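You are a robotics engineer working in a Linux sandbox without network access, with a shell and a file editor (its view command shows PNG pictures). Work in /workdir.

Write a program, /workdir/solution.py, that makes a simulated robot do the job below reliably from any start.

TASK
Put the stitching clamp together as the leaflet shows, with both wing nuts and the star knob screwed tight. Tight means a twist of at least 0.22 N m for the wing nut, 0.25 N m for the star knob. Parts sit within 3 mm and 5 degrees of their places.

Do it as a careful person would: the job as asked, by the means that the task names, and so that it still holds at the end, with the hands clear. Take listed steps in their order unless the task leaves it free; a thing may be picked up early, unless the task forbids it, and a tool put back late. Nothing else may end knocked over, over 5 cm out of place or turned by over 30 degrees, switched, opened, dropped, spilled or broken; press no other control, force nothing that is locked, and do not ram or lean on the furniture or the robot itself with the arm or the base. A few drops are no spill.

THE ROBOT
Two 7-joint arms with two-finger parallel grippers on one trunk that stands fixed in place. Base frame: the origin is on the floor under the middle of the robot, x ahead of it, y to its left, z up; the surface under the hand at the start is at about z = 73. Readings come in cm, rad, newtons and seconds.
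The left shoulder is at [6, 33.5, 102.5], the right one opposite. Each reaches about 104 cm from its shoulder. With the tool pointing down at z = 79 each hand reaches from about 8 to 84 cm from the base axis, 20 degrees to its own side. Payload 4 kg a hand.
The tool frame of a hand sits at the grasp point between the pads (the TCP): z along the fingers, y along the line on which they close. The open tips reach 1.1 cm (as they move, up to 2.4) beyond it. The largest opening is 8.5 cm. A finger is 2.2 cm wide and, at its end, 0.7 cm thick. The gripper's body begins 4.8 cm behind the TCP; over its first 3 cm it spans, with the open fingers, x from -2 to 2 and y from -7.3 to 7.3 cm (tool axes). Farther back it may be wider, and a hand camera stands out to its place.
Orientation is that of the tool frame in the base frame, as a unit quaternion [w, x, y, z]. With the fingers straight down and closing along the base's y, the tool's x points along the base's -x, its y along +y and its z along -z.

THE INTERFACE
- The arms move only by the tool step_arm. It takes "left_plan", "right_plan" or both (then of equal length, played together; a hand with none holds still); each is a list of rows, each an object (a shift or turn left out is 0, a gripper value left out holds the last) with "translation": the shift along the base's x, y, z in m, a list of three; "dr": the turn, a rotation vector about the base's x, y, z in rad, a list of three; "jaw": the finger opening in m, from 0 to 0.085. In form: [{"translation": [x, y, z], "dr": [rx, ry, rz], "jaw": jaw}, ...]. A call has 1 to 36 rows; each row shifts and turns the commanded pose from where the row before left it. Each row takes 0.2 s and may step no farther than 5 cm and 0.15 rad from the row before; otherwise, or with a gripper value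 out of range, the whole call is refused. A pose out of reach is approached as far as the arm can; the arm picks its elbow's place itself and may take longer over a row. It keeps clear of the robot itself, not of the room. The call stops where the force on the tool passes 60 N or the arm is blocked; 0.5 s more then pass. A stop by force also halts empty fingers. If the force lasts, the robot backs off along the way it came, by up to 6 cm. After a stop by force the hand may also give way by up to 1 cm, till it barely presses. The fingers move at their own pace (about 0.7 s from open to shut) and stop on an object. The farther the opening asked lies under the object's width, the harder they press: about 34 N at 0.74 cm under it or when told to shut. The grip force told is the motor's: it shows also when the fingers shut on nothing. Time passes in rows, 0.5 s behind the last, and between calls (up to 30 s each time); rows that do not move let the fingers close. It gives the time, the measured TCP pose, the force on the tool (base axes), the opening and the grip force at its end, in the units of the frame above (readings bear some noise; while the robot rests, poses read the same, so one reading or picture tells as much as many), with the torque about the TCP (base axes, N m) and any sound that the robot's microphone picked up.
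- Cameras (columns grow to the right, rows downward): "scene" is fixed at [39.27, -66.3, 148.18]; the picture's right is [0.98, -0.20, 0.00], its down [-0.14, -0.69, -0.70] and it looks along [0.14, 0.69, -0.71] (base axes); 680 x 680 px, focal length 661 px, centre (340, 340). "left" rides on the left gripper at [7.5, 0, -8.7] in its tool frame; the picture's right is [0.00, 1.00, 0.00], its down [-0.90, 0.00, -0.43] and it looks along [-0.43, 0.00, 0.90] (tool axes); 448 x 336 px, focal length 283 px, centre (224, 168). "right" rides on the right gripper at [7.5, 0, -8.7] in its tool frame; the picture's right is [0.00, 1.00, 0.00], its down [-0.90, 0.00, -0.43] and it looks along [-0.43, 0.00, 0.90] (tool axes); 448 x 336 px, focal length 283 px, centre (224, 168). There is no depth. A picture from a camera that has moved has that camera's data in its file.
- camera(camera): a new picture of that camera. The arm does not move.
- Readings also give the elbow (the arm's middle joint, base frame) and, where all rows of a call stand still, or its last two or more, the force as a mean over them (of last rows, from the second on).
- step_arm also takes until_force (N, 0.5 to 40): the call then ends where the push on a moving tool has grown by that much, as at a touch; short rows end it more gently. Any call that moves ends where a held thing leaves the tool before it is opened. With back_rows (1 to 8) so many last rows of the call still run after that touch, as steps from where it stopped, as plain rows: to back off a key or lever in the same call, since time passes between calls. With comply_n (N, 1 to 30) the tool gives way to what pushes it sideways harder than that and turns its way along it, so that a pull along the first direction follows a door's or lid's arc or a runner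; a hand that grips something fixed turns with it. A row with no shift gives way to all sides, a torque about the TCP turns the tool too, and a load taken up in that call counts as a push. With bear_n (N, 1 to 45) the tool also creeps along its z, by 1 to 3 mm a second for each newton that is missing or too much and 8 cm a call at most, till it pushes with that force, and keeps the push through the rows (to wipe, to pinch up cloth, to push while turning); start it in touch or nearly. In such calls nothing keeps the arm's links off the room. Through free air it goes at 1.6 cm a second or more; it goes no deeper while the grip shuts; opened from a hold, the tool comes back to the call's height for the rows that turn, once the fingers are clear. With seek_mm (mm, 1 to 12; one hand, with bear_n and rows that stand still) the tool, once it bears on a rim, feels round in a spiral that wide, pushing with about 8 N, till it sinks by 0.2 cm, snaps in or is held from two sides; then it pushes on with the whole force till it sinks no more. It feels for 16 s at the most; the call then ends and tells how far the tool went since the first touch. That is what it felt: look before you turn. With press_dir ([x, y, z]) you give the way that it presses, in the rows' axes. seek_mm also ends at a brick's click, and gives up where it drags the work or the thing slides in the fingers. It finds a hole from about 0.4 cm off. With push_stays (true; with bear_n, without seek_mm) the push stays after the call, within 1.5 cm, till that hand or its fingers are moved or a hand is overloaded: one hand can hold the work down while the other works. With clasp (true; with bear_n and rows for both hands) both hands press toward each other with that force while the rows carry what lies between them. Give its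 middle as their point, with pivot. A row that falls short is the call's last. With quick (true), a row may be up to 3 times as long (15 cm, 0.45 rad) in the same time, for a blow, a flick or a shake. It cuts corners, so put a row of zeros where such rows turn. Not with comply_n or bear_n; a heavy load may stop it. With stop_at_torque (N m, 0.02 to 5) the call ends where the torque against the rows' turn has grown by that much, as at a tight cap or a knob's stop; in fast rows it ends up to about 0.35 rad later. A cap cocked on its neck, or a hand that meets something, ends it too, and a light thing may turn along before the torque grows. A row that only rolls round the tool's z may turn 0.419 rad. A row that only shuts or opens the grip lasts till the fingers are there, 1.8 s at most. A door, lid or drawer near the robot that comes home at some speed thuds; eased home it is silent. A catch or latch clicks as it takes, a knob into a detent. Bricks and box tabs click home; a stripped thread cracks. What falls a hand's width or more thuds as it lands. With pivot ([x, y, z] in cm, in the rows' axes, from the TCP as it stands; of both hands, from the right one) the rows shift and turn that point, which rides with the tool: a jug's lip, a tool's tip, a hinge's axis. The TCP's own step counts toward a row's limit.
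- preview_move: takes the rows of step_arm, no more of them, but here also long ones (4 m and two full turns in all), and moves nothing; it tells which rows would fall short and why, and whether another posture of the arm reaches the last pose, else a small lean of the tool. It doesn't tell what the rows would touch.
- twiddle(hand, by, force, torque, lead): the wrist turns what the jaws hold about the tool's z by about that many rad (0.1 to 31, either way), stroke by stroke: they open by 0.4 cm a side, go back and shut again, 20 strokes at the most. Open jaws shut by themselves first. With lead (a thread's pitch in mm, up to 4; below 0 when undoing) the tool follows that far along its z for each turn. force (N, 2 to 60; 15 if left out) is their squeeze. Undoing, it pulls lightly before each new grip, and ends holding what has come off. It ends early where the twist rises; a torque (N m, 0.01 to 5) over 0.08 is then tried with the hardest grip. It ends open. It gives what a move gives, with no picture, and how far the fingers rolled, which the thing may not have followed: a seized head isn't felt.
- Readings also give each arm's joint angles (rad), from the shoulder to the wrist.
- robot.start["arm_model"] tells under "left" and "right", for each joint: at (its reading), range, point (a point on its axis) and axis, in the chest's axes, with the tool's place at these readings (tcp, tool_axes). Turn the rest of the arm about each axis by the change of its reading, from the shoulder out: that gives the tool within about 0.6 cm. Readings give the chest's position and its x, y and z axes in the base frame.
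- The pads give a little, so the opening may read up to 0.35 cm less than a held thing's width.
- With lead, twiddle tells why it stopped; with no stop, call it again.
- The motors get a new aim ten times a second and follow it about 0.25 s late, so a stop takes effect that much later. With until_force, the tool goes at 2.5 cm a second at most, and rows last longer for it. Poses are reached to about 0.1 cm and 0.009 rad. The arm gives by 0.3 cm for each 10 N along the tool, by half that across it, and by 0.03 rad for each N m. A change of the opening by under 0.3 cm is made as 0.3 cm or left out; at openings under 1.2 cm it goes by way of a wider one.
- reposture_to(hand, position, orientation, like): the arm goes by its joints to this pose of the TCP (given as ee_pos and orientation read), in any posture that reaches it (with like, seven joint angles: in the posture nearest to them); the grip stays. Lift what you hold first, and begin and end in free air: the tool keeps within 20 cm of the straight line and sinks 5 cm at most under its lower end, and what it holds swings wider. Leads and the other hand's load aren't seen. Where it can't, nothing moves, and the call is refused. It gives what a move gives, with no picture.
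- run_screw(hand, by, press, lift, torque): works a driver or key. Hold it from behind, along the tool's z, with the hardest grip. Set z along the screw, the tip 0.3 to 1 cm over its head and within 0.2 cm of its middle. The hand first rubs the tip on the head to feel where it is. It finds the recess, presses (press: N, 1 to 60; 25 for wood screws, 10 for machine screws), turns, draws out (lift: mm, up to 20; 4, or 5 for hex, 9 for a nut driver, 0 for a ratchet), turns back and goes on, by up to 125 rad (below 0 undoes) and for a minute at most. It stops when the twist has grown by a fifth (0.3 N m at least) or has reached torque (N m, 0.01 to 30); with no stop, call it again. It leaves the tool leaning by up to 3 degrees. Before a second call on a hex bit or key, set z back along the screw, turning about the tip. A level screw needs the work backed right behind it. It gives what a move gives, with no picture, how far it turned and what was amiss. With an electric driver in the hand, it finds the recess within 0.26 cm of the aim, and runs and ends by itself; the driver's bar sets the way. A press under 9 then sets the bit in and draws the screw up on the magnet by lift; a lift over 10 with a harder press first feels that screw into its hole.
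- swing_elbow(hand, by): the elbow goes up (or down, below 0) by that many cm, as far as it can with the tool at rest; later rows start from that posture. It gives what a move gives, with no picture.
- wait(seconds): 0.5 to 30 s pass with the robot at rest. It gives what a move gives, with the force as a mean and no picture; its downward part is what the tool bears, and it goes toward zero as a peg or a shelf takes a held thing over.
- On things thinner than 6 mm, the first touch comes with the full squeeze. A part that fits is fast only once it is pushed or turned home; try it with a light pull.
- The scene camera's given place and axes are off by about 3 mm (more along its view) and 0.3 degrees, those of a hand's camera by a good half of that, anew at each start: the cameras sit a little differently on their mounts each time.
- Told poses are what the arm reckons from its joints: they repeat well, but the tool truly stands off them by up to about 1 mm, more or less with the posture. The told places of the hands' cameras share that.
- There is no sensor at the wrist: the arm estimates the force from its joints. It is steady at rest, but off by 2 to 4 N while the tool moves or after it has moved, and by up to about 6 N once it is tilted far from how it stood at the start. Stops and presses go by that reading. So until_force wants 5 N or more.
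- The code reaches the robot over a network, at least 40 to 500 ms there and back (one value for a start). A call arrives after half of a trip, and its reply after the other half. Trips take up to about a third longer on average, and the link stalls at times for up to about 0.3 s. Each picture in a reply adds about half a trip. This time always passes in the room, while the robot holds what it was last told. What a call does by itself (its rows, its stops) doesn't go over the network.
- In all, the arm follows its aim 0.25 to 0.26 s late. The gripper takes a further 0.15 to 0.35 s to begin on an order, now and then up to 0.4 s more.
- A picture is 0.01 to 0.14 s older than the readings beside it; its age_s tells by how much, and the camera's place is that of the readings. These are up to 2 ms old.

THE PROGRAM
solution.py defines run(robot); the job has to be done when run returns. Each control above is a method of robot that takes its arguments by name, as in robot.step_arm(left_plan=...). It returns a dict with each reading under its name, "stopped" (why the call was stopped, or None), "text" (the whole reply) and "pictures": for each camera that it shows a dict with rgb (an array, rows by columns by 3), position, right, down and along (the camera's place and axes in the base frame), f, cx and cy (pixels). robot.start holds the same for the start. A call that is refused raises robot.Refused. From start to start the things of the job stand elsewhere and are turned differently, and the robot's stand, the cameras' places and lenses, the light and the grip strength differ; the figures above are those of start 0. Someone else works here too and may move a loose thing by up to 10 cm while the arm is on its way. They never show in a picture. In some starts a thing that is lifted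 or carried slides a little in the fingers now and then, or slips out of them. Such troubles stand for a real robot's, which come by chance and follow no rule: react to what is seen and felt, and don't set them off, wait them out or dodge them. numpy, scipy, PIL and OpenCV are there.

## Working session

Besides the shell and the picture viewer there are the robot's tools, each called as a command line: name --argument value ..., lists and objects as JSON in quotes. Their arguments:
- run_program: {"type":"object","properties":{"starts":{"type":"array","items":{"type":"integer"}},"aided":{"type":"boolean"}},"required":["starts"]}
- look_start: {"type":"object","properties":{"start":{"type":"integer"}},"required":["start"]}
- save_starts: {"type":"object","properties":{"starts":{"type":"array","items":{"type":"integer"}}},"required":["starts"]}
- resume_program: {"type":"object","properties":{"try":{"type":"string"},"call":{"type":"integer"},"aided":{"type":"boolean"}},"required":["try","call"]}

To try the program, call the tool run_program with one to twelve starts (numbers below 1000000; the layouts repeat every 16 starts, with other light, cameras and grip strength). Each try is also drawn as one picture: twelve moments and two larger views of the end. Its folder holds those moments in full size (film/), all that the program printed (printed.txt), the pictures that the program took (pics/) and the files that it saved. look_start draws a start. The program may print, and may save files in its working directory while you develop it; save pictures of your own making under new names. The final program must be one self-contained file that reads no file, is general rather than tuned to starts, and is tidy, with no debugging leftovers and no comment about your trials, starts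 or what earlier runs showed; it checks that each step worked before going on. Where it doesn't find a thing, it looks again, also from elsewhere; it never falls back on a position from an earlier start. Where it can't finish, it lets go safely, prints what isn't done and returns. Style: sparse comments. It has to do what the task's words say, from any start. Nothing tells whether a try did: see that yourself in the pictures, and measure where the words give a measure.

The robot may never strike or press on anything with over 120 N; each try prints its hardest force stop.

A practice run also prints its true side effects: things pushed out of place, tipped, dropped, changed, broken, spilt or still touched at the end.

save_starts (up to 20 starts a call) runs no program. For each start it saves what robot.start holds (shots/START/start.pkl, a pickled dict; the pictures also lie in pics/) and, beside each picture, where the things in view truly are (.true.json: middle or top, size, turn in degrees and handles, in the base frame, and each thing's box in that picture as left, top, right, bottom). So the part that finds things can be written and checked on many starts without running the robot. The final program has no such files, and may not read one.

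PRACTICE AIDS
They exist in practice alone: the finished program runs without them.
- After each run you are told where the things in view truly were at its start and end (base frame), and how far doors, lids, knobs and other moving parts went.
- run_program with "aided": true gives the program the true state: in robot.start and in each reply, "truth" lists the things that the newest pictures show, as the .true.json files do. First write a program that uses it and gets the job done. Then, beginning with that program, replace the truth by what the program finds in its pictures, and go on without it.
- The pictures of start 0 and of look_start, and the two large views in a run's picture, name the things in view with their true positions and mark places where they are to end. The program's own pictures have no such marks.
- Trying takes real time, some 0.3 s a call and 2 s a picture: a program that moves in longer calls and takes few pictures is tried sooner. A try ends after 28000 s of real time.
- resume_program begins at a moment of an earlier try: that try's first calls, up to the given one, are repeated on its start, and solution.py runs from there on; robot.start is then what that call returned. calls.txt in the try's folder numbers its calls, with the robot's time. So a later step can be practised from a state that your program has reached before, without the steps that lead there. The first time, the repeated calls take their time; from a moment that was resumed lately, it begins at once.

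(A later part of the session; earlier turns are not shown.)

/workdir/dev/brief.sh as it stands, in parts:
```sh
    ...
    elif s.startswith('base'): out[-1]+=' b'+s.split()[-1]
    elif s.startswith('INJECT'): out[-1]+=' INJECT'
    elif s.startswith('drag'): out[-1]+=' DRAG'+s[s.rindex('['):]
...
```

run_program --starts '[32,33,37,39,41,42,43,44,45,46,47,35]'

```text
start 32: the program ran to its end; ended at 1135 s after 607 calls; force stops 0; side effects: none; picture: runs/022_start32/film.png
truly, at the start (base frame, cm): bolted clamp jaw middle [60.4, 2.7, 78.6], turned -89.0 degrees; spacer block middle [68.7, 33.4, 76.0], turned 36.0 degrees; leather shim middle [55.3, 29.3, 75.5], turned -89.0 degrees; jaw pad middle [46.3, 29.1, 75.5], turned -89.0 degrees; clamp spring middle [70.8, -26.6, 76.2], turned -157.0 degrees; drilled clamp jaw middle [49.4, 2.7, 77.0], turned -89.0 degrees; clamp washer middle [47.4, -19.3, 75.4], turned -89.0 degrees; clamp washer middle [47.5, -24.8, 75.4], turned -89.0 degrees; clamp washer middle [47.6, -30.3, 75.4], turned -89.0 degrees; wing nut middle [66.3, 3.7, 75.5], turned -67.0 degrees; wing nut middle [53.0, -26.1, 75.5], turned 17.0 degrees; star knob middle [62.7, -28.5, 75.7], turned -55.0 degrees; stitching clamp work board middle [56.4, 1.9, 74.9], turned -89.0 degrees
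truly, at the end (base frame, cm): bolted clamp jaw middle [60.6, 2.7, 78.6], turned -89.0 degrees; spacer block middle [60.5, 10.2, 77.8], turned -89.0 degrees; leather shim middle [60.5, 10.2, 79.5], turned -89.0 degrees; jaw pad middle [60.8, -12.3, 77.7], turned 1.0 degrees; drilled clamp jaw middle [60.7, 0.9, 79.8], turned -89.0 degrees; clamp washer middle [60.7, -2.1, 81.6], turned -170.0 degrees; clamp washer middle [60.6, 6.9, 81.6], turned 0.0 degrees; clamp washer middle [60.5, 13.4, 81.6], turned -27.0 degrees; wing nut middle [60.6, 6.9, 83.2], turned 65.0 degrees; wing nut middle [60.5, 13.4, 83.2], turned -110.0 degrees; star knob middle [60.6, -2.1, 83.4], turned 120.0 degrees
jaw pad: the jaw pad slipped out of the fingers
drilled jaw: the drilled jaw slipped out of the fingers
washer: the washer slipped out of the fingers
star knob: the star knob has been moved

start 33: the program ran to its end; ended at 1497 s after 866 calls; force stops 0; side effects: none; picture: runs/022_start33/film.png
truly, at the start (base frame, cm): bolted clamp jaw middle [51.9, 4.8, 78.6], turned -91.0 degrees; spacer block middle [56.7, 31.5, 76.0], turned -89.0 degrees; leather shim middle [47.7, 31.7, 75.5], turned -91.0 degrees; jaw pad middle [38.7, 31.8, 75.5], turned -91.0 degrees; clamp spring middle [35.5, -2.3, 76.2], turned -135.0 degrees; drilled clamp jaw middle [40.9, 5.2, 77.0], turned -91.0 degrees; clamp washer middle [38.1, -16.7, 75.4], turned -91.0 degrees; clamp washer middle [38.0, -22.2, 75.4], turned -91.0 degrees; clamp washer middle [37.9, -27.7, 75.4], turned -91.0 degrees; wing nut middle [43.2, -25.0, 75.5], turned -136.0 degrees; wing nut middle [47.2, 1.9, 75.5], turned 88.0 degrees; star knob middle [53.6, -33.4, 74.4], turned 167.0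 degrees; stitching clamp work board middle [47.9, 4.1, 74.9], turned -91.0 degrees; stitching clamp leaflet middle [76.7, -3.2, 86.3], turned -90.0 degrees
truly, at the end (base frame, cm): bolted clamp jaw middle [51.9, 4.8, 78.6], turned -91.0 degrees; spacer block middle [52.0, 12.3, 77.8], turned -90.0 degrees; leather shim middle [52.0, 12.3, 79.5], turned -91.0 degrees; jaw pad middle [51.7, -10.2, 77.7], turned 0.0 degrees; drilled clamp jaw middle [51.9, 3.0, 79.8], turned -91.0 degrees; clamp washer middle [52.0, 15.6, 81.6], turned -124.0 degrees; clamp washer middle [51.9, 9.2, 81.6], turned 27.0 degrees; clamp washer middle [47.7, 9.1, 75.6], turned 82.0 degrees; wing nut middle [43.2, -25.0, 75.5], turned -136.0 degrees; wing nut middle [47.2, 1.9, 75.5], turned 88.0 degrees; star knob middle [53.6, -33.4, 74.4], turned 167.0 degrees
washer: the washer slipped out of the fingers
washer: the washer isn't found
washer: the washer isn't found
washer: the washer isn't found
washer: the washer isn't found
washer: the washer isn't found
washer: the washer isn't found
Not done: washer, wing nut, wing nut, star knob

start 37: the program ran to its end; ended at 912 s after 538 calls; force stops 0; side effects: none; picture: runs/022_start37/film.png
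truly, at the start (base frame, cm): bolted clamp jaw middle [51.5, -4.8, 78.6], turned -89.0 degrees; spacer block middle [57.4, 24.6, 76.0], turned -6.0 degrees; leather shim middle [46.5, 21.9, 75.5], turned -89.0 degrees; jaw pad middle [37.5, 21.7, 75.5], turned -89.0 degrees; clamp spring middle [60.9, -9.7, 76.2], turned 135.0 degrees; drilled clamp jaw middle [40.5, -4.7, 77.0], turned -89.0 degrees; clamp washer middle [38.5, -26.8, 75.4], turned -89.0 degrees; clamp washer middle [38.6, -32.3, 75.4], turned -89.0 degrees; clamp washer middle [38.7, -37.8, 75.4], turned -89.0 degrees; wing nut middle [31.3, -6.4, 74.2], turned -150.0 degrees; wing nut middle [61.2, -21.7, 75.5], turned -116.0 degrees; star knob middle [47.4, -32.3, 75.7], turned 102.0 degrees; stitching clamp work board middle [47.5, -5.6, 74.9], turned -89.0 degrees; stitching clamp leaflet middle [75.4, -6.6, 86.3], turned -90.0 degrees
truly, at the end (base frame, cm): bolted clamp jaw middle [51.5, -5.1, 78.6], turned -90.0 degrees; spacer block middle [51.5, 2.4, 77.8], turned -90.0 degrees; leather shim middle [51.5, 2.4, 79.5], turned -90.0 degrees; jaw pad middle [51.6, -20.1, 77.7], turned -180.0 degrees; drilled clamp jaw middle [51.6, -6.7, 79.8], turned -90.0 degrees; clamp washer middle [51.6, -9.8, 81.6], turned -149.0 degrees; clamp washer middle [51.6, -0.8, 81.6], turned 33.0 degrees; clamp washer middle [51.5, 5.7, 81.6], turned 22.0 degrees; wing nut middle [51.5, -0.8, 83.2], turned 53.0 degrees; wing nut middle [51.5, 5.7, 83.2], turned -121.0 degrees; star knob middle [51.6, -9.8, 83.4], turned 57.0 degrees
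jaw pad: the jaw pad slipped out of the fingers
washer: the washer slipped out of the fingers
star knob: the star knob has been moved

start 39: the program ran to its end; ended at 883 s after 511 calls; force stops 0; side effects: none; picture: runs/022_start39/film.png
truly, at the start (base frame, cm): bolted clamp jaw middle [50.7, 4.6, 78.6], turned -89.0 degrees; spacer block middle [58.9, 38.2, 76.0], turned -109.0 degrees; leather shim middle [45.8, 31.3, 75.5], turned -89.0 degrees; jaw pad middle [36.8, 31.1, 75.5], turned -89.0 degrees; clamp spring middle [51.1, -28.7, 76.2], turned 14.0 degrees; drilled clamp jaw middle [39.7, 4.7, 77.0], turned -89.0 degrees; clamp washer middle [37.6, -17.4, 75.4], turned -89.0 degrees; clamp washer middle [37.7, -22.9, 75.4], turned -89.0 degrees; clamp washer middle [37.8, -28.4, 75.4], turned -89.0 degrees; wing nut middle [53.0, -20.2, 75.5], turned 42.0 degrees; wing nut middle [58.4, -4.9, 75.5], turned -28.0 degrees; star knob middle [57.9, -13.7, 75.7], turned 26.0 degrees; stitching clamp work board middle [46.7, 3.8, 74.9], turned -89.0 degrees; stitching clamp leaflet middle [75.9, 6.2, 86.3], turned -88.0 degrees
truly, at the end (base frame, cm): bolted clamp jaw middle [51.4, 3.6, 78.6], turned -90.0 degrees; spacer block middle [51.5, 11.1, 77.8], turned 90.0 degrees; leather shim middle [51.4, 11.0, 79.5], turned -90.0 degrees; jaw pad middle [51.3, -11.4, 77.7], turned 1.0 degrees; drilled clamp jaw middle [51.4, 1.9, 79.8], turned -90.0 degrees; clamp washer middle [51.4, -1.2, 81.6], turned 32.0 degrees; clamp washer middle [51.4, 7.8, 81.6], turned -1.0 degrees; clamp washer middle [51.5, 14.3, 81.6], turned 28.0 degrees; wing nut middle [51.5, 14.3, 83.3], turned 68.0 degrees; wing nut middle [51.4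, 7.8, 83.2], turned 63.0 degrees; star knob middle [51.4, -1.2, 83.4], turned -175.0 degrees
jaw pad: the jaw pad slipped out of the fingers
shim: the shim slipped out of the fingers
wing nut: the wing nut slipped out of the fingers

start 41: the program ran to its end; ended at 833 s after 483 calls; force stops 0; side effects: none; picture: runs/022_start41/film.png
truly, at the start (base frame, cm): bolted clamp jaw middle [44.3, -8.6, 78.6], turned 85.0 degrees; spacer block middle [49.8, 23.4, 76.0], turned 14.0 degrees; leather shim middle [37.0, 17.1, 75.5], turned -90.0 degrees; jaw pad middle [28.0, 17.1, 75.5], turned -90.0 degrees; clamp spring middle [50.4, -42.6, 76.2], turned -159.0 degrees; drilled clamp jaw middle [30.5, -9.4, 77.0], turned -90.0 degrees; clamp washer middle [28.0, -31.4, 75.4], turned -90.0 degrees; clamp washer middle [28.0, -36.9, 75.4], turned -90.0 degrees; clamp washer middle [28.0, -42.4, 75.4], turned -90.0 degrees; wing nut middle [32.5, -34.8, 75.5], turned -175.0 degrees; wing nut middle [44.9, -29.5, 75.5], turned 176.0 degrees; star knob middle [34.2, -40.4, 75.7], turned -29.0 degrees; stitching clamp leaflet middle [64.5, -21.5, 86.3], turned -91.0 degrees; stitching clamp work board middle [37.5, -10.4, 74.9], turned -90.0 degrees
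truly, at the end (base frame, cm): bolted clamp jaw middle [44.4, -8.6, 78.6], turned 85.0 degrees; spacer block middle [43.8, -16.1, 77.8], turned -96.0 degrees; leather shim middle [43.7, -16.1, 79.5], turned 84.0 degrees; jaw pad middle [45.8, 6.3, 77.7], turned -5.0 degrees; drilled clamp jaw middle [44.5, -6.9, 79.8], turned 85.0 degrees; clamp washer middle [43.4, -19.4, 81.6], turned -158.0 degrees; clamp washer middle [44.0, -12.9, 81.6], turned 146.0 degrees; wing nut middle [43.5, -19.4, 83.2], turned 111.0 degrees; wing nut middle [44.0, -12.9, 83.2], turned 123.0 degrees; star knob middle [44.9, -3.9, 83.4], turned -74.0 degrees
jaw pad: the jaw pad slipped out of the fingers
washer: the washer slipped out of the fingers
washer: the washer slipped out of the fingers

start 42: the program ran to its end; ended at 1182 s after 631 calls; force stops 0; side effects: none; picture: runs/022_start42/film.png
truly, at the start (base frame, cm): bolted clamp jaw middle [61.4, 0.7, 78.6], turned -89.0 degrees; spacer block middle [72.6, 33.2, 75.9], turned -34.0 degrees; leather shim middle [56.5, 27.4, 75.5], turned -89.0 degrees; jaw pad middle [47.5, 27.3, 75.5], turned -89.0 degrees; clamp spring middle [40.6, -12.7, 73.7], turned 94.0 degrees; drilled clamp jaw middle [50.4, 0.8, 77.0], turned -89.0 degrees; clamp washer middle [48.3, -21.2, 75.4], turned -89.0 degrees; clamp washer middle [48.4, -26.7, 75.4], turned -89.0 degrees; clamp washer middle [48.4, -32.2, 75.4], turned -89.0 degrees; wing nut middle [70.6, -5.1, 75.5], turned 65.0 degrees; wing nut middle [44.4, -36.2, 74.0], turned 169.0 degrees; star knob middle [62.0, -33.2, 75.7], turned -87.0 degrees; stitching clamp work board middle [57.4, -0.1, 74.9], turned -89.0 degrees; stitching clamp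 leaflet middle [85.6, -2.7, 86.3], turned -88.0 degrees
truly, at the end (base frame, cm): bolted clamp jaw middle [61.6, 0.6, 78.6], turned -90.0 degrees; spacer block middle [61.6, 8.1, 77.8], turned -89.0 degrees; leather shim middle [61.5, 8.1, 79.5], turned -90.0 degrees; jaw pad middle [61.8, -14.4, 77.7], turned 0.0 degrees; drilled clamp jaw middle [61.5, -1.1, 79.8], turned -90.0 degrees; clamp washer middle [61.6, -4.1, 81.6], turned -179.0 degrees; clamp washer middle [61.5, 11.4, 81.6], turned -28.0 degrees; clamp washer middle [61.5, 4.9, 81.6], turned 4.0 degrees; wing nut middle [61.6, 4.9, 83.2], turned -118.0 degrees; wing nut middle [61.5, 11.4, 83.2], turned 68.0 degrees; star knob middle [61.6, -4.1, 83.4], turned 117.0 degrees
jaw pad: the jaw pad slipped out of the fingers
spacer: the wing nut slipped out of the fingers
washer: the washer slipped out of the fingers

start 43: the program ran to its end; ended at 1403 s after 781 calls; force stops 0; side effects: none; picture: runs/022_start43/film.png
truly, at the start (base frame, cm): bolted clamp jaw middle [46.5, -9.0, 78.6], turned -89.0 degrees; spacer block middle [53.6, 25.0, 76.0], turned 35.0 degrees; leather shim middle [41.6, 17.6, 75.5], turned -89.0 degrees; jaw pad middle [32.6, 17.5, 75.5], turned -89.0 degrees; clamp spring middle [46.6, -30.4, 76.2], turned 104.0 degrees; drilled clamp jaw middle [35.5, -9.0, 77.0], turned -89.0 degrees; clamp washer middle [33.4, -31.0, 75.4], turned -89.0 degrees; clamp washer middle [33.5, -36.5, 75.4], turned -89.0 degrees; clamp washer middle [33.6, -42.0, 75.4], turned -89.0 degrees; wing nut middle [26.1, -35.0, 74.0], turned -93.0 degrees; wing nut middle [56.1, -11.7, 75.5], turned 30.0 degrees; star knob middle [56.0, -17.7, 75.7],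 turned -94.0 degrees; stitching clamp work board middle [42.6, -9.8, 74.9], turned -89.0 degrees; stitching clamp leaflet middle [71.3, -14.4, 86.3], turned -94.0 degrees
truly, at the end (base frame, cm): bolted clamp jaw middle [46.2, -6.5, 78.6], turned -89.0 degrees; spacer block middle [46.1, 0.9, 77.8], turned -89.0 degrees; leather shim middle [46.1, 0.9, 79.5], turned 91.0 degrees; jaw pad middle [46.4, -21.5, 77.7], turned -180.0 degrees; drilled clamp jaw middle [46.2, -8.2, 79.8], turned -89.0 degrees; clamp washer middle [46.1, -2.3, 81.6], turned -164.0 degrees; clamp washer middle [46.0, 4.2, 81.6], turned 32.0 degrees; clamp washer middle [46.2, -11.3, 81.6], turned -28.0 degrees; wing nut middle [46.1, 4.2, 83.2], turned 54.0 degrees; wing nut middle [46.2, -2.3, 83.2], turned -131.0 degrees; star knob middle [46.2, -11.3, 83.4], turned -3.0 degrees
shim: the shim slipped out of the fingers
shim: the bolted jaw isn't where it was
washer: the washer slipped out of the fingers
washer: the washer slipped out of the fingers

start 44: the program ran to its end; ended at 407 s after 240 calls; force stops 0; side effects: none; picture: runs/022_start44/film.png
truly, at the start (base frame, cm): bolted clamp jaw middle [64.3, -10.3, 78.6], turned 94.0 degrees; spacer block middle [66.3, 26.2, 76.0], turned 139.0 degrees; leather shim middle [52.0, 22.1, 75.5], turned -90.0 degrees; jaw pad middle [43.0, 22.1, 75.5], turned -90.0 degrees; clamp spring middle [39.8, -15.4, 76.2], turned 144.0 degrees; drilled clamp jaw middle [45.5, -4.4, 77.0], turned -90.0 degrees; clamp washer middle [43.0, -26.4, 75.4], turned -90.0 degrees; clamp washer middle [43.0, -31.9, 75.4], turned -90.0 degrees; clamp washer middle [43.0, -37.4, 75.4], turned -90.0 degrees; wing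 nut middle [54.5, -24.7, 75.5], turned 17.0 degrees; wing nut middle [56.8, -41.2, 74.0], turned 163.0 degrees; star knob middle [36.0, -27.7, 74.5], turned -103.0 degrees; stitching clamp work board middle [52.5, -5.4, 74.9], turned -90.0 degrees
truly, at the end (base frame, cm): bolted clamp jaw middle [64.0, -10.4, 78.6], turned 92.0 degrees; spacer block middle [64.2, -17.9, 77.8], turned 92.0 degrees; leather shim middle [64.2, -17.9, 79.5], turned -88.0 degrees; jaw pad middle [63.5, 4.6, 77.7], turned -178.0 degrees; clamp spring middle [63.9, -5.7, 78.0], turned -123.0 degrees; drilled clamp jaw middle [71.0, -9.8, 74.0], turned 87.0 degrees; clamp washer middle [43.0, -31.9, 75.4], turned -90.0 degrees; clamp washer middle [43.0, -37.4, 75.4], turned -90.0 degrees; wing nut middle [56.8, -41.2, 74.0], turned 163.0 degrees; stitching clamp leaflet middle [83.3, -9.5, 86.3], turned -94.0 degrees; stitching clamp work board middle [52.5, -5.4, 74.9], turned -90.0 degrees
jaw pad: the jaw pad slipped out of the fingers
drilled jaw: the drilled jaw slipped out of the fingers
drilled jaw: the right arm has no clear way
drilled jaw: the right arm has no clear way
drilled jaw: the right arm has no clear way
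drilled jaw: the right arm has no clear way
drilled jaw: the right arm has no clear way
Not done: drilled jaw, washer, washer, washer, wing nut, wing nut, star knob

start 45: the program ran to its end; ended at 1643 s after 857 calls; force stops 0; side effects: none; picture: runs/022_start45/film.png
truly, at the start (base frame, cm): bolted clamp jaw middle [50.8, 10.3, 78.6], turned -93.0 degrees; spacer block middle [61.9, 42.8, 76.0], turned -100.0 degrees; leather shim middle [47.5, 37.2, 75.5], turned -93.0 degrees; jaw pad middle [38.5, 37.6, 75.5], turned -93.0 degrees; clamp spring middle [44.1, -7.5, 76.2], turned 161.0 degrees; drilled clamp jaw middle [39.8, 11.0, 77.0], turned -93.0 degrees; clamp washer middle [36.3, -10.8, 75.4], turned -93.0 degrees; clamp washer middle [36.1, -16.3, 75.4], turned -93.0 degrees; clamp washer middle [35.8, -21.8, 75.4], turned -93.0 degrees; wing nut middle [59.9, -13.1, 75.5], turned 9.0 degrees; wing nut middle [31.9, -4.5, 75.5], turned 83.0 degrees; star knob middle [61.4, -25.6, 74.8], turned 125.0 degrees; stitching clamp work board middle [46.8, 9.7, 74.9], turned -93.0 degrees; stitching clamp leaflet middle [77.9, 11.1, 86.3], turned -81.0 degrees
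truly, at the end (base frame, cm): bolted clamp jaw middle [50.9, 10.3, 78.6], turned -93.0 degrees; spacer block middle [51.4, 17.7, 77.8], turned -93.0 degrees; jaw pad middle [50.1, -4.6, 77.7], turned -3.0 degrees; drilled clamp jaw middle [50.8, 8.6, 79.8], turned -93.0 degrees; clamp washer middle [51.5, 21.1, 81.6], turned 175.0 degrees; clamp washer middle [51.1, 5.6, 82.6], turned 87.0 degrees; clamp washer middle [51.2, 14.6, 81.6], turned 24.0 degrees; wing nut middle [59.9, -13.1, 75.5], turned 9.0 degrees; wing nut middle [31.9, -4.5, 75.5], turned 83.0 degrees; star knob middle [61.4, -25.6, 74.8], turned 125.0 degrees
jaw pad: the jaw pad slipped out of the fingers
washer: the washer slipped out of the fingers
washer: the washer slipped out of the fingers
washer: the washer isn't found
washer: the washer isn't found
washer: the washer isn't found
washer: the washer isn't found
washer: the washer isn't found
Not done: washer, wing nut, wing nut, star knob

start 46: the program ran to its end; ended at 1031 s after 513 calls; force stops 0; side effects: none; picture: runs/022_start46/film.png
truly, at the start (base frame, cm): bolted clamp jaw middle [51.0, 2.7, 78.6], turned -89.0 degrees; spacer block middle [60.2, 33.1, 76.0], turned -135.0 degrees; leather shim middle [46.2, 29.4, 75.5], turned -89.0 degrees; jaw pad middle [37.2, 29.3, 75.5], turned -89.0 degrees; clamp spring middle [51.5, -29.2, 76.2], turned -30.0 degrees; drilled clamp jaw middle [40.0, 2.8, 77.0], turned -89.0 degrees; clamp washer middle [37.8, -19.2, 75.4], turned -89.0 degrees; clamp washer middle [37.8, -24.7, 75.4], turned -89.0 degrees; clamp washer middle [37.9, -30.2, 75.4], turned -89.0 degrees; wing nut middle [58.7, -2.2, 75.5], turned 110.0 degrees; wing nut middle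 [49.4, -19.8, 75.5], turned -115.0 degrees; star knob middle [61.9, -32.5, 75.7], turned -168.0 degrees; stitching clamp work board middle [47.0, 1.9, 74.9], turned -89.0 degrees; stitching clamp leaflet middle [77.0, -2.8, 86.3], turned -85.0 degrees
truly, at the end (base frame, cm): bolted clamp jaw middle [51.1, 2.5, 78.6], turned -89.0 degrees; spacer block middle [50.9, 10.0, 77.8], turned 91.0 degrees; leather shim middle [50.9, 10.0, 79.5], turned 91.0 degrees; drilled clamp jaw middle [51.1, 0.8, 79.8], turned -89.0 degrees; clamp washer middle [51.2, -2.2, 81.6], turned 4.0 degrees; clamp washer middle [51.0, 6.8, 81.6], turned 32.0 degrees; clamp washer middle [50.9, 13.3, 81.6], turned 31.0 degrees; wing nut middle [51.0, 6.8, 83.2], turned -119.0 degrees; wing nut middle [50.9, 13.3, 83.2], turned 67.0 degrees; star knob middle [51.2, -2.2, 83.4], turned 4.0 degrees
jaw pad: the jaw pad slipped out of the fingers
washer: the washer slipped out of the fingers
washer: the washer slipped out of the fingers

start 47: the program ran to its end; ended at 2050 s after 972 calls; force stops 0; side effects: none; picture: runs/022_start47/film.png
truly, at the start (base frame, cm): bolted clamp jaw middle [64.7, 0.2, 78.6], turned 90.0 degrees; spacer block middle [54.6, 8.2, 76.0], turned 90.0 degrees; leather shim middle [50.5, 26.7, 75.5], turned -88.0 degrees; jaw pad middle [41.5, 26.4, 75.5], turned -88.0 degrees; clamp spring middle [60.4, -26.4, 76.2], turned -20.0 degrees; drilled clamp jaw middle [44.7, 0.0, 77.0], turned -88.0 degrees; clamp washer middle [42.8, -22.0, 75.4], turned -88.0 degrees; clamp washer middle [43.0, -27.5, 75.4], turned -88.0 degrees; clamp washer middle [43.1, -33.0, 75.4], turned -88.0 degrees; wing nut middle [56.9, -10.1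, 75.5], turned 164.0 degrees; wing nut middle [48.4, -32.8, 75.5], turned 145.0 degrees; star knob middle [60.6, -32.8, 75.7], turned -47.0 degrees; stitching clamp work board middle [51.8, -0.8, 74.9], turned -88.0 degrees
truly, at the end (base frame, cm): bolted clamp jaw middle [63.9, 1.8, 78.6], turned 92.0 degrees; spacer block middle [64.2, -5.6, 77.8], turned -88.0 degrees; leather shim middle [64.1, -5.7, 79.5], turned -88.0 degrees; jaw pad middle [63.3, 16.8, 77.7], turned 2.0 degrees; drilled clamp jaw middle [63.8, 3.5, 79.8], turned 92.0 degrees; clamp washer middle [63.7, 6.5, 81.6], turned 145.0 degrees; clamp washer middle [65.5, -10.1, 81.6], turned 39.0 degrees; clamp washer middle [64.0, -2.5, 81.6], turned -2.0 degrees; wing nut middle [64.3, -8.9, 83.2], turned -66.0 degrees; wing nut middle [64.1, -2.5, 83.3], turned -59.0 degrees; star knob middle [63.7, 6.5, 83.4], turned 125.0 degrees
washer: the washer slipped out of the fingers
washer: the washer slipped out of the fingers
wing nut: the wing nut slipped out of the fingers
wing nut: the right arm didn't get through
wing nut: the wing nut slipped out of the fingers
star knob: the star knob has been moved
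star knob: the left arm didn't get through
star knob: the star knob isn't found

start 35: the program ran to its end; ended at 1067 s after 561 calls; force stops 0; side effects: none; picture: runs/022_start35/film.png
truly, at the start (base frame, cm): bolted clamp jaw middle [53.6, 4.7, 78.6], turned 91.0 degrees; spacer block middle [67.6, 40.2, 75.6], turned -105.0 degrees; leather shim middle [50.5, 34.1, 75.5], turned -90.0 degrees; jaw pad middle [41.5, 34.1, 75.5], turned -90.0 degrees; clamp spring middle [54.9, -25.3, 76.2], turned -90.0 degrees; drilled clamp jaw middle [44.1, 7.6, 77.0], turned -90.0 degrees; clamp washer middle [41.7, -14.4, 75.4], turned -90.0 degrees; clamp washer middle [41.7, -19.9, 75.4], turned -90.0 degrees; clamp washer middle [41.7, -25.4, 75.4], turned -90.0 degrees; wing nut middle [66.0, -19.0, 75.5], turned 10.0 degrees; wing nut middle [64.4, 2.6, 75.5], turned -169.0 degrees; star knob middle [48.9, -25.3, 75.7], turned -37.0 degrees; stitching clamp work board middle [51.1, 6.6, 74.9], turned -90.0 degrees; stitching clamp leaflet middle [84.1, 5.7, 86.3], turned -93.0 degrees
truly, at the end (base frame, cm): bolted clamp jaw middle [54.1, 4.7, 78.6], turned 91.0 degrees; spacer block middle [54.2, -2.8, 77.8], turned 91.0 degrees; leather shim middle [54.1, -2.8, 79.5], turned 91.0 degrees; jaw pad middle [53.9, 19.7, 77.7], turned 1.0 degrees; drilled clamp jaw middle [54.0, 6.3, 79.8], turned 91.0 degrees; clamp washer middle [54.1, -6.1, 81.6], turned -177.0 degrees; clamp washer middle [54.0, 0.4, 81.6], turned 62.0 degrees; wing nut middle [54.1, 0.4, 83.2], turned 126.0 degrees; wing nut middle [54.2, -6.1, 83.2], turned -60.0 degrees; star knob middle [54.0, 9.4, 83.4], turned 63.0 degrees
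spring: the spring slipped out of the fingers
washer: the washer slipped out of the fingers
washer: the washer slipped out of the fingers
```

```bash
cd /workdir/dev; sed -i "s/    elif s.startswith('INJECT')/    elif s.startswith('MISSED'): out[-1]+=' MISSED'\n    elif s.startswith('coloured') and 'False' in s: out[-1]+=' NOCOL'\n    elif s.startswith('INJECT')/" brief.sh; grep -h "START\|END" ../runs/022_start*/log.txt | paste - - ; ./brief.sh 022_start47 | cut -c1-700
```

```text
START {0: 0, 5: 0, 4: 4}	END 11 real 3527
START {7: 1, 0: 5, 6: 1}	END 7 real 2823
START {3: 3, 7: 2, 5: 0}	END 11 real 3706
START {0: 5, 5: 0, 2: 5}	END 11 real 3108
START {8: 4, 2: 5, 0: 4}	END 11 real 3162
START {5: 4, 0: 0, 7: 5}	END 11 real 2812
START {0: 2, 6: 5, 1: 0}	END 11 real 3565
START {2: 1, 7: 0, 6: 1}	END 11 real 3843
START {5: 1, 0: 2, 4: 2}	END 4 real 946
START {0: 2, 6: 0, 10: 1}	END 7 real 3224
START {7: 3, 0: 0, 6: 4}	END 11 real 3380
START {5: 3, 9: 3, 7: 0}	END 11 real 5841
== 022_start47
 jaw pad 0: i0.91 way(1.4,l,p0.0,0) ll0.89 b0.85 d0.3 L0.06 b0.85 S[-0.07 0.02 0.04 y-0.0 t0.6] 0.78
110.4 spacer 0: i0.77 way(2.1,r,p0.0,0) ll0.76 b0.83 d0.46 L-0.0 b0.74 S[-0.04 -0.06 -0.02 y0.3 t1.0] 0.7
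170.6 shim 0: i0.93 way(2.5,l,p-0.25,0) ll0.69 b0.71 d0.65 L0.53 b0.77 S[-0.04 -0.02 -0.03 y-0.2 t0.2] 0.83
238.5 spring 0: i0.67 id0.67t0.1 way(2.8,r,p-0.25,0) ll0.72 b0.77 d0.53 L0.02 b0.77 S[-0.00 -0.12 0.06 y-0.1 t0.5] 0.63
301.1 drilled jaw 0: i0.82 way(1.9,l,p-0.25,0) ll0.87 b0.63 d0.54 L-0.04 b0.73 S[0.05 0.01 0.00 y-0.0 t0.3] 0.92
349.2 washer 0: i0.87 way(1.8,r,p0.0,0) ll0.9 b0.79 INJECT
     TROUBLE the washer slipped out of the fingers
394.5 washer 1: b0.84 S[0.01 0.03 0.62 y-0.0 t0.1] 0.44 EX [ 68.1 -14.2 74.5] [(washer, [66.93 -16.00 74.52 y-1.1 t21.9], 0.25, -0.2)] EX [ 62.8 -13.9 76.3] [(washer, [63.41 -12.95 76.26 y0.1 t0.0], 0.26, -0.1)] EX [ 64.5 -11.7 81.4] [(washer, [64.47 -10.67 81.44 y-0.0 t0.0], 0.39, 0.9)] EX [ 66.5 -14.9 76.3] [(washer, [66.21 -16.02 76.26 y-0.0 t0.0], 0.17, -1.4)] EX [50.7 22.1 74.5] [(washer, [50.66 22.83 75.02 y2.5 t24.5], 0.24, -0.6)] EX [50.5 31.1 74.5] [(washer, [50.51 30.61 75.20 y7.7 t33.1], 0.26, -0.4)] EX [48.4 -5.9 74.5] [(washer, [47.08 -5.64 75.02 y0.1 t26.6], 0.33, 0.1)] EX [ 42.8 -22.1 74.9] [(washer, [42.52 -22.42 74.87 y5.3 t35.4], 0.31, 0.1)] i0.81 way(1.7,r,p0.0,0) ll0.89 b
590.1 washer 0: i0.86 way(1.8,r,p0.0,0) ll0.83 b0.76 d0.57 L0.36 b0.79 S[-0.00 -0.03 0.01 y-0.0 t0.2] 0.84
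683.0 washer 0: i0.76 way(4.5,l,p0.25,0) ll0.63 MISSED i0.75 way(4.5,l,p0.25,0) ll0.63 !stopped in row 3 (left hand): the held thing left the tool;  MISSED i0.78 way(4.6,r,p0.25,0) ll0.65 MISSED i0.78 way(4.6,r,p-0.25,0) ll0.76 !stopped in row 3 (right hand): the held thing left the tool; MISSED i0.76 way(4.6,r,p-0.25,0) ll0.72 INJECT
     TROUBLE the washer slipped out of the fingers
867.9 washer 1: b0.68 S[0.02 0.00 0.02 y-0.0 t0.0] 0.17 i0.85 way(4.6,r,p0.25,0) ll0.77 b0.63 d0.6 L-0.05 b0.72 S[-0.01 -0.08 0.01 y-0.0 t0.2] 0.8
1001.9 wing nut 0: i0.71 way(1.8,r,p0.0,0) ll0.81 !stopped in row 4 (right hand): the held thing left the tool;
     TROUBLE the wing nut slipped out of the fingers
1033.5 wing nut 1: b0.81 S[0.09 0.01 -0.01 y57.3 t0.1] 0.36 i0.72 way(1.8,r,p0.0,0) ll0.78 b0.75
     TROUBLE the right arm didn't get through
1122.1 wing nut 2: b0.84 S[0.08 0.03 -0.00 y60.5 t0.0] 0.39 i0.7 way(2.2,r,p0.0,0) ll0.74 b0.72 d0.04 c0.03 c0.08 c0.06 c0.07 L0.92 b0.72 d0.34 L0.6 b0.84 S[0.01 -0.07 0.66 y161.3 t0.1] 0.77 -0.18 -0.25 -0.06 0.09 0.05 0.04
1354.3 wing nut 0: i0.7 way(2.1,r,p0.0,0) ll0.71 b0.67 INJECT
     TROUBLE the wing nut slipped out of the fingers
1386.7 wing nut 1: b0.65 S[-0.08 -0.02 0.76 y27.3 t0.1] 0.77 b0.64 S[-0.04 -0.01 0.72 y27.5 t0.2] 0.78
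1525.1 star knob 0: i0.69 way(2.9,r,p0.75,0) ll0.17
     TROUBLE the star knob has been moved
1542.3 star knob 1: b0.73 S[0.03 0.05 0.42 y15.9 t0.1] 0.16 i0.67 id0.77t1.2 way(2.9,r,p0.75,0) ll0.81 i0.74 way(1.7,l,p0.0,0) ll0.74 b0.66 d-0.41 c0.01 c0.02 c0.02 c0.01 L1.43 b0.58
     TROUBLE the left arm didn't get through
1731.1 star knob 2: b0.73 S[-0.05 -0.09 1.17 y30.6 t0.1] 0.16 EX [ 35.4 -27.5 74.5] [(star knob, [36.02 -25.77 74.75 y16.5 t80.8], 0.37, 0.9)] EX [34.1 25.7 74.5] [(star knob, [34.83 27.48 75.28 y-101.6 t90.8], 0.25, -0.7)]
     TROUBLE the star knob isn't found
1840.0 star knob 3: b0.73 S[-0.06 -0.02 0.48 y18.9 t0.1] 0.15 i0.78 way(1.7,l,p0.0,0) ll0.7 b0.61 d-0.34 c0.01 c0.17 L1.11 b0.74 S[-0.06 0.06 0.61 y9.8 t0.6] 0.8
     END 11 real 5841
```

```bash
cd /workdir/dev; ./brief.sh 022_start47 | grep "^394" | cut -c680-; awk '/STEP washer 1/{c++} c>=1' ../runs/022_start47/log.txt | grep -v "^      \|examine\|preview\|singly\|coloured" | sed -n 1,75p | cut -c1-150
```

```text
.7,r,p0.0,0) ll0.89 b0.75 d-0.05 c0.16 L0.63 b0.79 S[0.04 0.00 0.15 y-0.0 t0.2] 0.78
STEP washer 1
SURVEY board [51.79 -0.84 74.50 y-88.6 t0.0] 0.76 base [64.75 0.09 74.50 y90.1 t0.3] 0.75
   star knob [60.58 -32.81 74.50 y12.9 t0.0]
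   wing nut [48.43 -32.79 74.50 y145.5 t0.0]
   washer [42.98 -27.56 75.30 y0.0 t0.0]
   washer [43.12 -33.05 75.30 y0.3 t0.0]
   wing nut [56.93 -10.14 74.50 y163.3 t0.0]
  base [64.79 0.11 74.43 y89.9 t0.3] 0.84
  on seat washer [0.01 0.03 0.62 y-0.0 t0.1] 0.44
  inspect washer [43.04 -27.60 75.30 y-0.1 t0.0] 0.81
  way washer 1.7 right pitch 0.0 Grip(yaw=0, width=2.35, tips=-0.30000000000000004, spare=0.15, cost=0, along=0.0, skew=0, pitches=(0.0,), slack=0) 4.
  last look [43.04 -27.60 75.29 y0.0 t0.0] 0.89 72
  inhand washer fit [-0.04 -0.   -0.  ] 0.79 true False
  inhand washer fit [-0.04 -0.01 -0.  ] 0.71 true False
  base [64.78 0.16 74.55 y89.9 t0.2] 0.75
  touch depth -0.05
  circle 0.12 sank 0.16
  left to go 0.63
  base [64.84 0.12 74.44 y89.9 t0.3] 0.79
  on seat washer [0.04 0.00 0.15 y-0.0 t0.2] 0.78
STEP washer 0
SURVEY board [51.79 -0.85 74.50 y-88.6 t0.0] 0.77 base [64.76 0.10 74.50 y90.0 t0.2] 0.78
   star knob [60.55 -32.81 74.50 y13.0 t0.0]
   wing nut [48.41 -32.79 74.50 y145.4 t0.0]
   washer [43.11 -33.04 75.30 y0.2 t0.0]
   wing nut [56.92 -10.12 74.50 y163.3 t0.0]
   washer [63.32 -10.05 81.44 y0.9 t0.0]
  inspect washer [43.17 -33.09 75.30 y-0.2 t0.0] 0.86
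  way washer 1.8 right pitch 0.0 Grip(yaw=0, width=2.35, tips=-0.30000000000000004, spare=0.15, cost=0, along=0.0, skew=0, pitches=(0.0,), slack=0) 4.
  last look [43.20 -33.08 75.29 y0.0 t0.0] 0.83 72
  inhand washer fit [-0.03  0.   -0.  ] 0.72 true False
  inhand washer fit [-0.02 -0.   -0.  ] 0.7 true False
  base [64.75 0.15 74.58 y89.9 t0.2] 0.76
  touch depth 0.57
  left to go 0.36
  base [64.80 0.10 74.45 y89.9 t0.4] 0.79
  on seat washer [-0.00 -0.03 0.01 y-0.0 t0.2] 0.84
STEP washer 0
  inspect washer [63.35 -10.03 81.44 y1.0 t0.0] 0.76
  way washer 4.5 left pitch 0.25 Grip(yaw=0, width=2.35, tips=-0.4, spare=0.6, cost=1.5, along=-0.55, skew=0, pitches=(0.25,), slack=0) 4.3 [64.81 4.8
  last look [63.32 -10.01 81.44 y-0.0 t0.0] 0.63 67
  MISSED
  inspect washer [63.32 -10.08 81.44 y0.5 t0.0] 0.75
  way washer 4.5 left pitch 0.25 Grip(yaw=0, width=2.35, tips=-0.4, spare=0.6, cost=1.5, along=-0.55, skew=0, pitches=(0.25,), slack=0) 4.3 [64.81 4.8
  last look [63.29 -10.06 81.44 y0.0 t0.0] 0.63 68
  MISSED
  inspect washer [63.38 -10.03 81.44 y0.0 t0.0] 0.78
  way washer 4.6 right pitch 0.25 Grip(yaw=0, width=2.35, tips=-0.4, spare=0.6, cost=1.5, along=-0.55, skew=0, pitches=(0.25,), slack=0) 4.3 [64.81 4.
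  last look [63.39 -10.03 81.44 y-0.0 t0.0] 0.65 66
  MISSED
  inspect washer [63.30 -10.15 81.44 y0.2 t0.0] 0.78
  way washer 4.6 right pitch -0.25 Grip(yaw=0, width=2.35, tips=-0.4, spare=0.6, cost=1.5, along=0.55, skew=0, pitches=(-0.25,), slack=0) 4.3 [64.81 4
  last look [63.30 -10.15 81.43 y-0.0 t0.0] 0.76 69
  MISSED
  inspect washer [63.23 -10.23 81.43 y0.4 t0.0] 0.76
  way washer 4.6 right pitch -0.25 Grip(yaw=0, width=2.35, tips=-0.4, spare=0.6, cost=1.5, along=0.55, skew=0, pitches=(-0.25,), slack=0) 4.3 [64.81 4
  last look [63.23 -10.25 81.43 y0.0 t0.0] 0.72 69
  INJECT washer 1 [63.43 -10.37 84.59 y149.8 t165.7]
TROUBLE the washer slipped out of the fingers 
STEP washer 1
SURVEY board [51.79 -0.85 74.50 y-88.6 t0.0] 0.74 base [64.73 -0.10 74.50 y89.9 t0.3] 0.76
   star knob [60.55 -32.79 74.50 y12.8 t0.0]
   wing nut [48.40 -32.77 74.50 y145.4 t0.0]
   wing nut [56.91 -10.13 74.50 y163.2 t0.0]
   washer [63.13 -10.32 81.44 y0.5 t0.0]
  base [64.74 -0.02 74.65 y89.8 t0.2] 0.68
  on seat washer [0.02 0.00 0.02 y-0.0 t0.0] 0.17
  inspect washer [63.16 -10.33 81.44 y1.1 t0.0] 0.85
  way washer 4.6 right pitch 0.25 Grip(yaw=0, width=2.35, tips=-0.4, spare=0.6, cost=1.5, along=-0.55, skew=0, pitches=(0.25,), slack=0) 4.3 [64.75 4.
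  last look [63.16 -10.33 81.44 y0.0 t0.0] 0.77 56
  inhand washer fit [-0.01 -0.01  0.  ] 0.79 true False
  inhand washer fit [0.03 0.01 0.  ] 0.66 true False
  base [64.77 -0.01 74.61 y90.1 t0.0] 0.63
  touch depth 0.6
  left to go -0.05
```

```bash
cd /workdir/dev; for s in 33 45 44; do ./brief.sh 022_start$s | sed 's/ EX \[[^E]*)\]/ EX/g' | cut -c1-420 | tail -n 16; done
```

```text
344.8 washer 0: i0.82 way(1.7,r,p0.0,0) ll0.9 INJECT
     TROUBLE the washer slipped out of the fingers
376.8 washer 1: b0.78 S[-0.03 -0.05 -0.11 y0.0 t0.0] 0.2 EX EX EX EX EX EX EX EX EX i0.91 way(1.7,r,p0.0,0) ll0.87 b0.72 d0.54 L0.41 b0.82 S[-0.05 -0.00 0.03 y0.0 t0.2] 0.78
554.6 washer 0: EX EX EX EX EX EX EX EX EX EX
     TROUBLE the washer isn't found
703.6 washer 1: b0.77 S[0.00 -0.07 -0.09 y0.0 t0.0] 0.2 EX EX EX EX EX EX EX EX EX EX
     TROUBLE the washer isn't found
868.8 washer 2: b0.77 S[-0.02 -0.05 -0.09 y0.0 t0.0] 0.18 EX EX EX EX EX EX EX EX EX EX
     TROUBLE the washer isn't found
1020.8 washer 3: b0.76 S[0.01 -0.09 -0.10 y0.0 t0.0] 0.17 EX EX EX EX EX EX EX EX EX EX
     TROUBLE the washer isn't found
1170.4 washer 4: b0.77 S[0.00 -0.05 -0.13 y0.0 t0.0] 0.18 EX EX EX EX EX EX EX EX EX EX
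     TROUBLE the washer isn't found
1334.0 washer 5: b0.77 S[-0.00 -0.09 -0.19 y-0.0 t0.0] 0.19 EX EX EX EX EX EX EX EX EX EX
     TROUBLE the washer isn't found
     END 7 real 2823
613.9 washer 1: b0.83 S[-0.02 -0.04 0.05 y0.0 t0.0] 0.16 i0.93 way(1.7,r,p0.0,0) ll0.86 b0.66 d0.57 L0.36 b0.75 S[-0.01 -0.02 0.04 y-0.0 t0.3] 0.83
741.6 washer 0: i0.94 way(1.7,r,p0.0,0) ll0.87 b0.65 d0.19 L1.01 b0.63 d0.28 L0.91 b0.64 d0.36
     TROUBLE the washer slipped out of the fingers
818.7 washer 1: b0.73 S[-0.01 -0.07 -0.06 y-0.0 t0.1] 0.35 EX EX EX EX EX EX EX EX EX
     TROUBLE the washer isn't found
967.8 washer 2: b0.71 S[-0.03 -0.03 -0.13 y-0.0 t0.0] 0.37 EX EX EX EX EX EX EX EX EX EX
     TROUBLE the washer isn't found
1130.3 washer 3: b0.74 S[-0.02 -0.05 0.64 y0.0 t0.0] 0.29 EX EX EX EX EX EX EX EX EX EX
     TROUBLE the washer isn't found
1294.9 washer 4: b0.73 S[0.04 0.01 -0.23 y-0.0 t0.0] 0.32 EX EX EX EX EX EX EX EX EX EX
     TROUBLE the washer isn't found
1463.3 washer 5:
     no look
     no look b0.72 S[-0.04 -0.06 -0.09 y-0.0 t0.0] 0.33 EX EX EX EX EX EX EX EX EX EX
     TROUBLE the washer isn't found
     END 7 real 3224
220.5 spacer 0: i0.73 way(3.3,l,p0.5,0) ll0.4 b0.91 d0.57 L0.04 b0.81 S[-0.03 -0.02 -0.03 y0.4 t0.5] 0.76
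269.6 shim 0: i0.66 way(2.2,r,p0.25,0) ll0.95 b0.83 d0.58 L0.53 b0.79 S[-0.05 -0.00 0.03 y0.7 t0.7] 0.89
323.1 spring 0: i0.68 id0.68t0.0 way(2.5,r,p0.0,0) ll0.7 b0.73 d0.5 L0.02 b0.81 S[-0.06 0.02 -0.03 y-0.0 t0.2] 0.66
364.7 drilled jaw 0: i0.94 way(1.3,r,p0.0,0) ll0.93 INJECT
     TROUBLE the drilled jaw slipped out of the fingers
388.5 drilled jaw 1:
     TROUBLE the right arm has no clear way
391.1 drilled jaw 2:
     TROUBLE the right arm has no clear way
394.7 drilled jaw 3:
     TROUBLE the right arm has no clear way
397.6 drilled jaw 4:
     TROUBLE the right arm has no clear way
400.6 drilled jaw 5:
     TROUBLE the right arm has no clear way
     END 4 real 946
```

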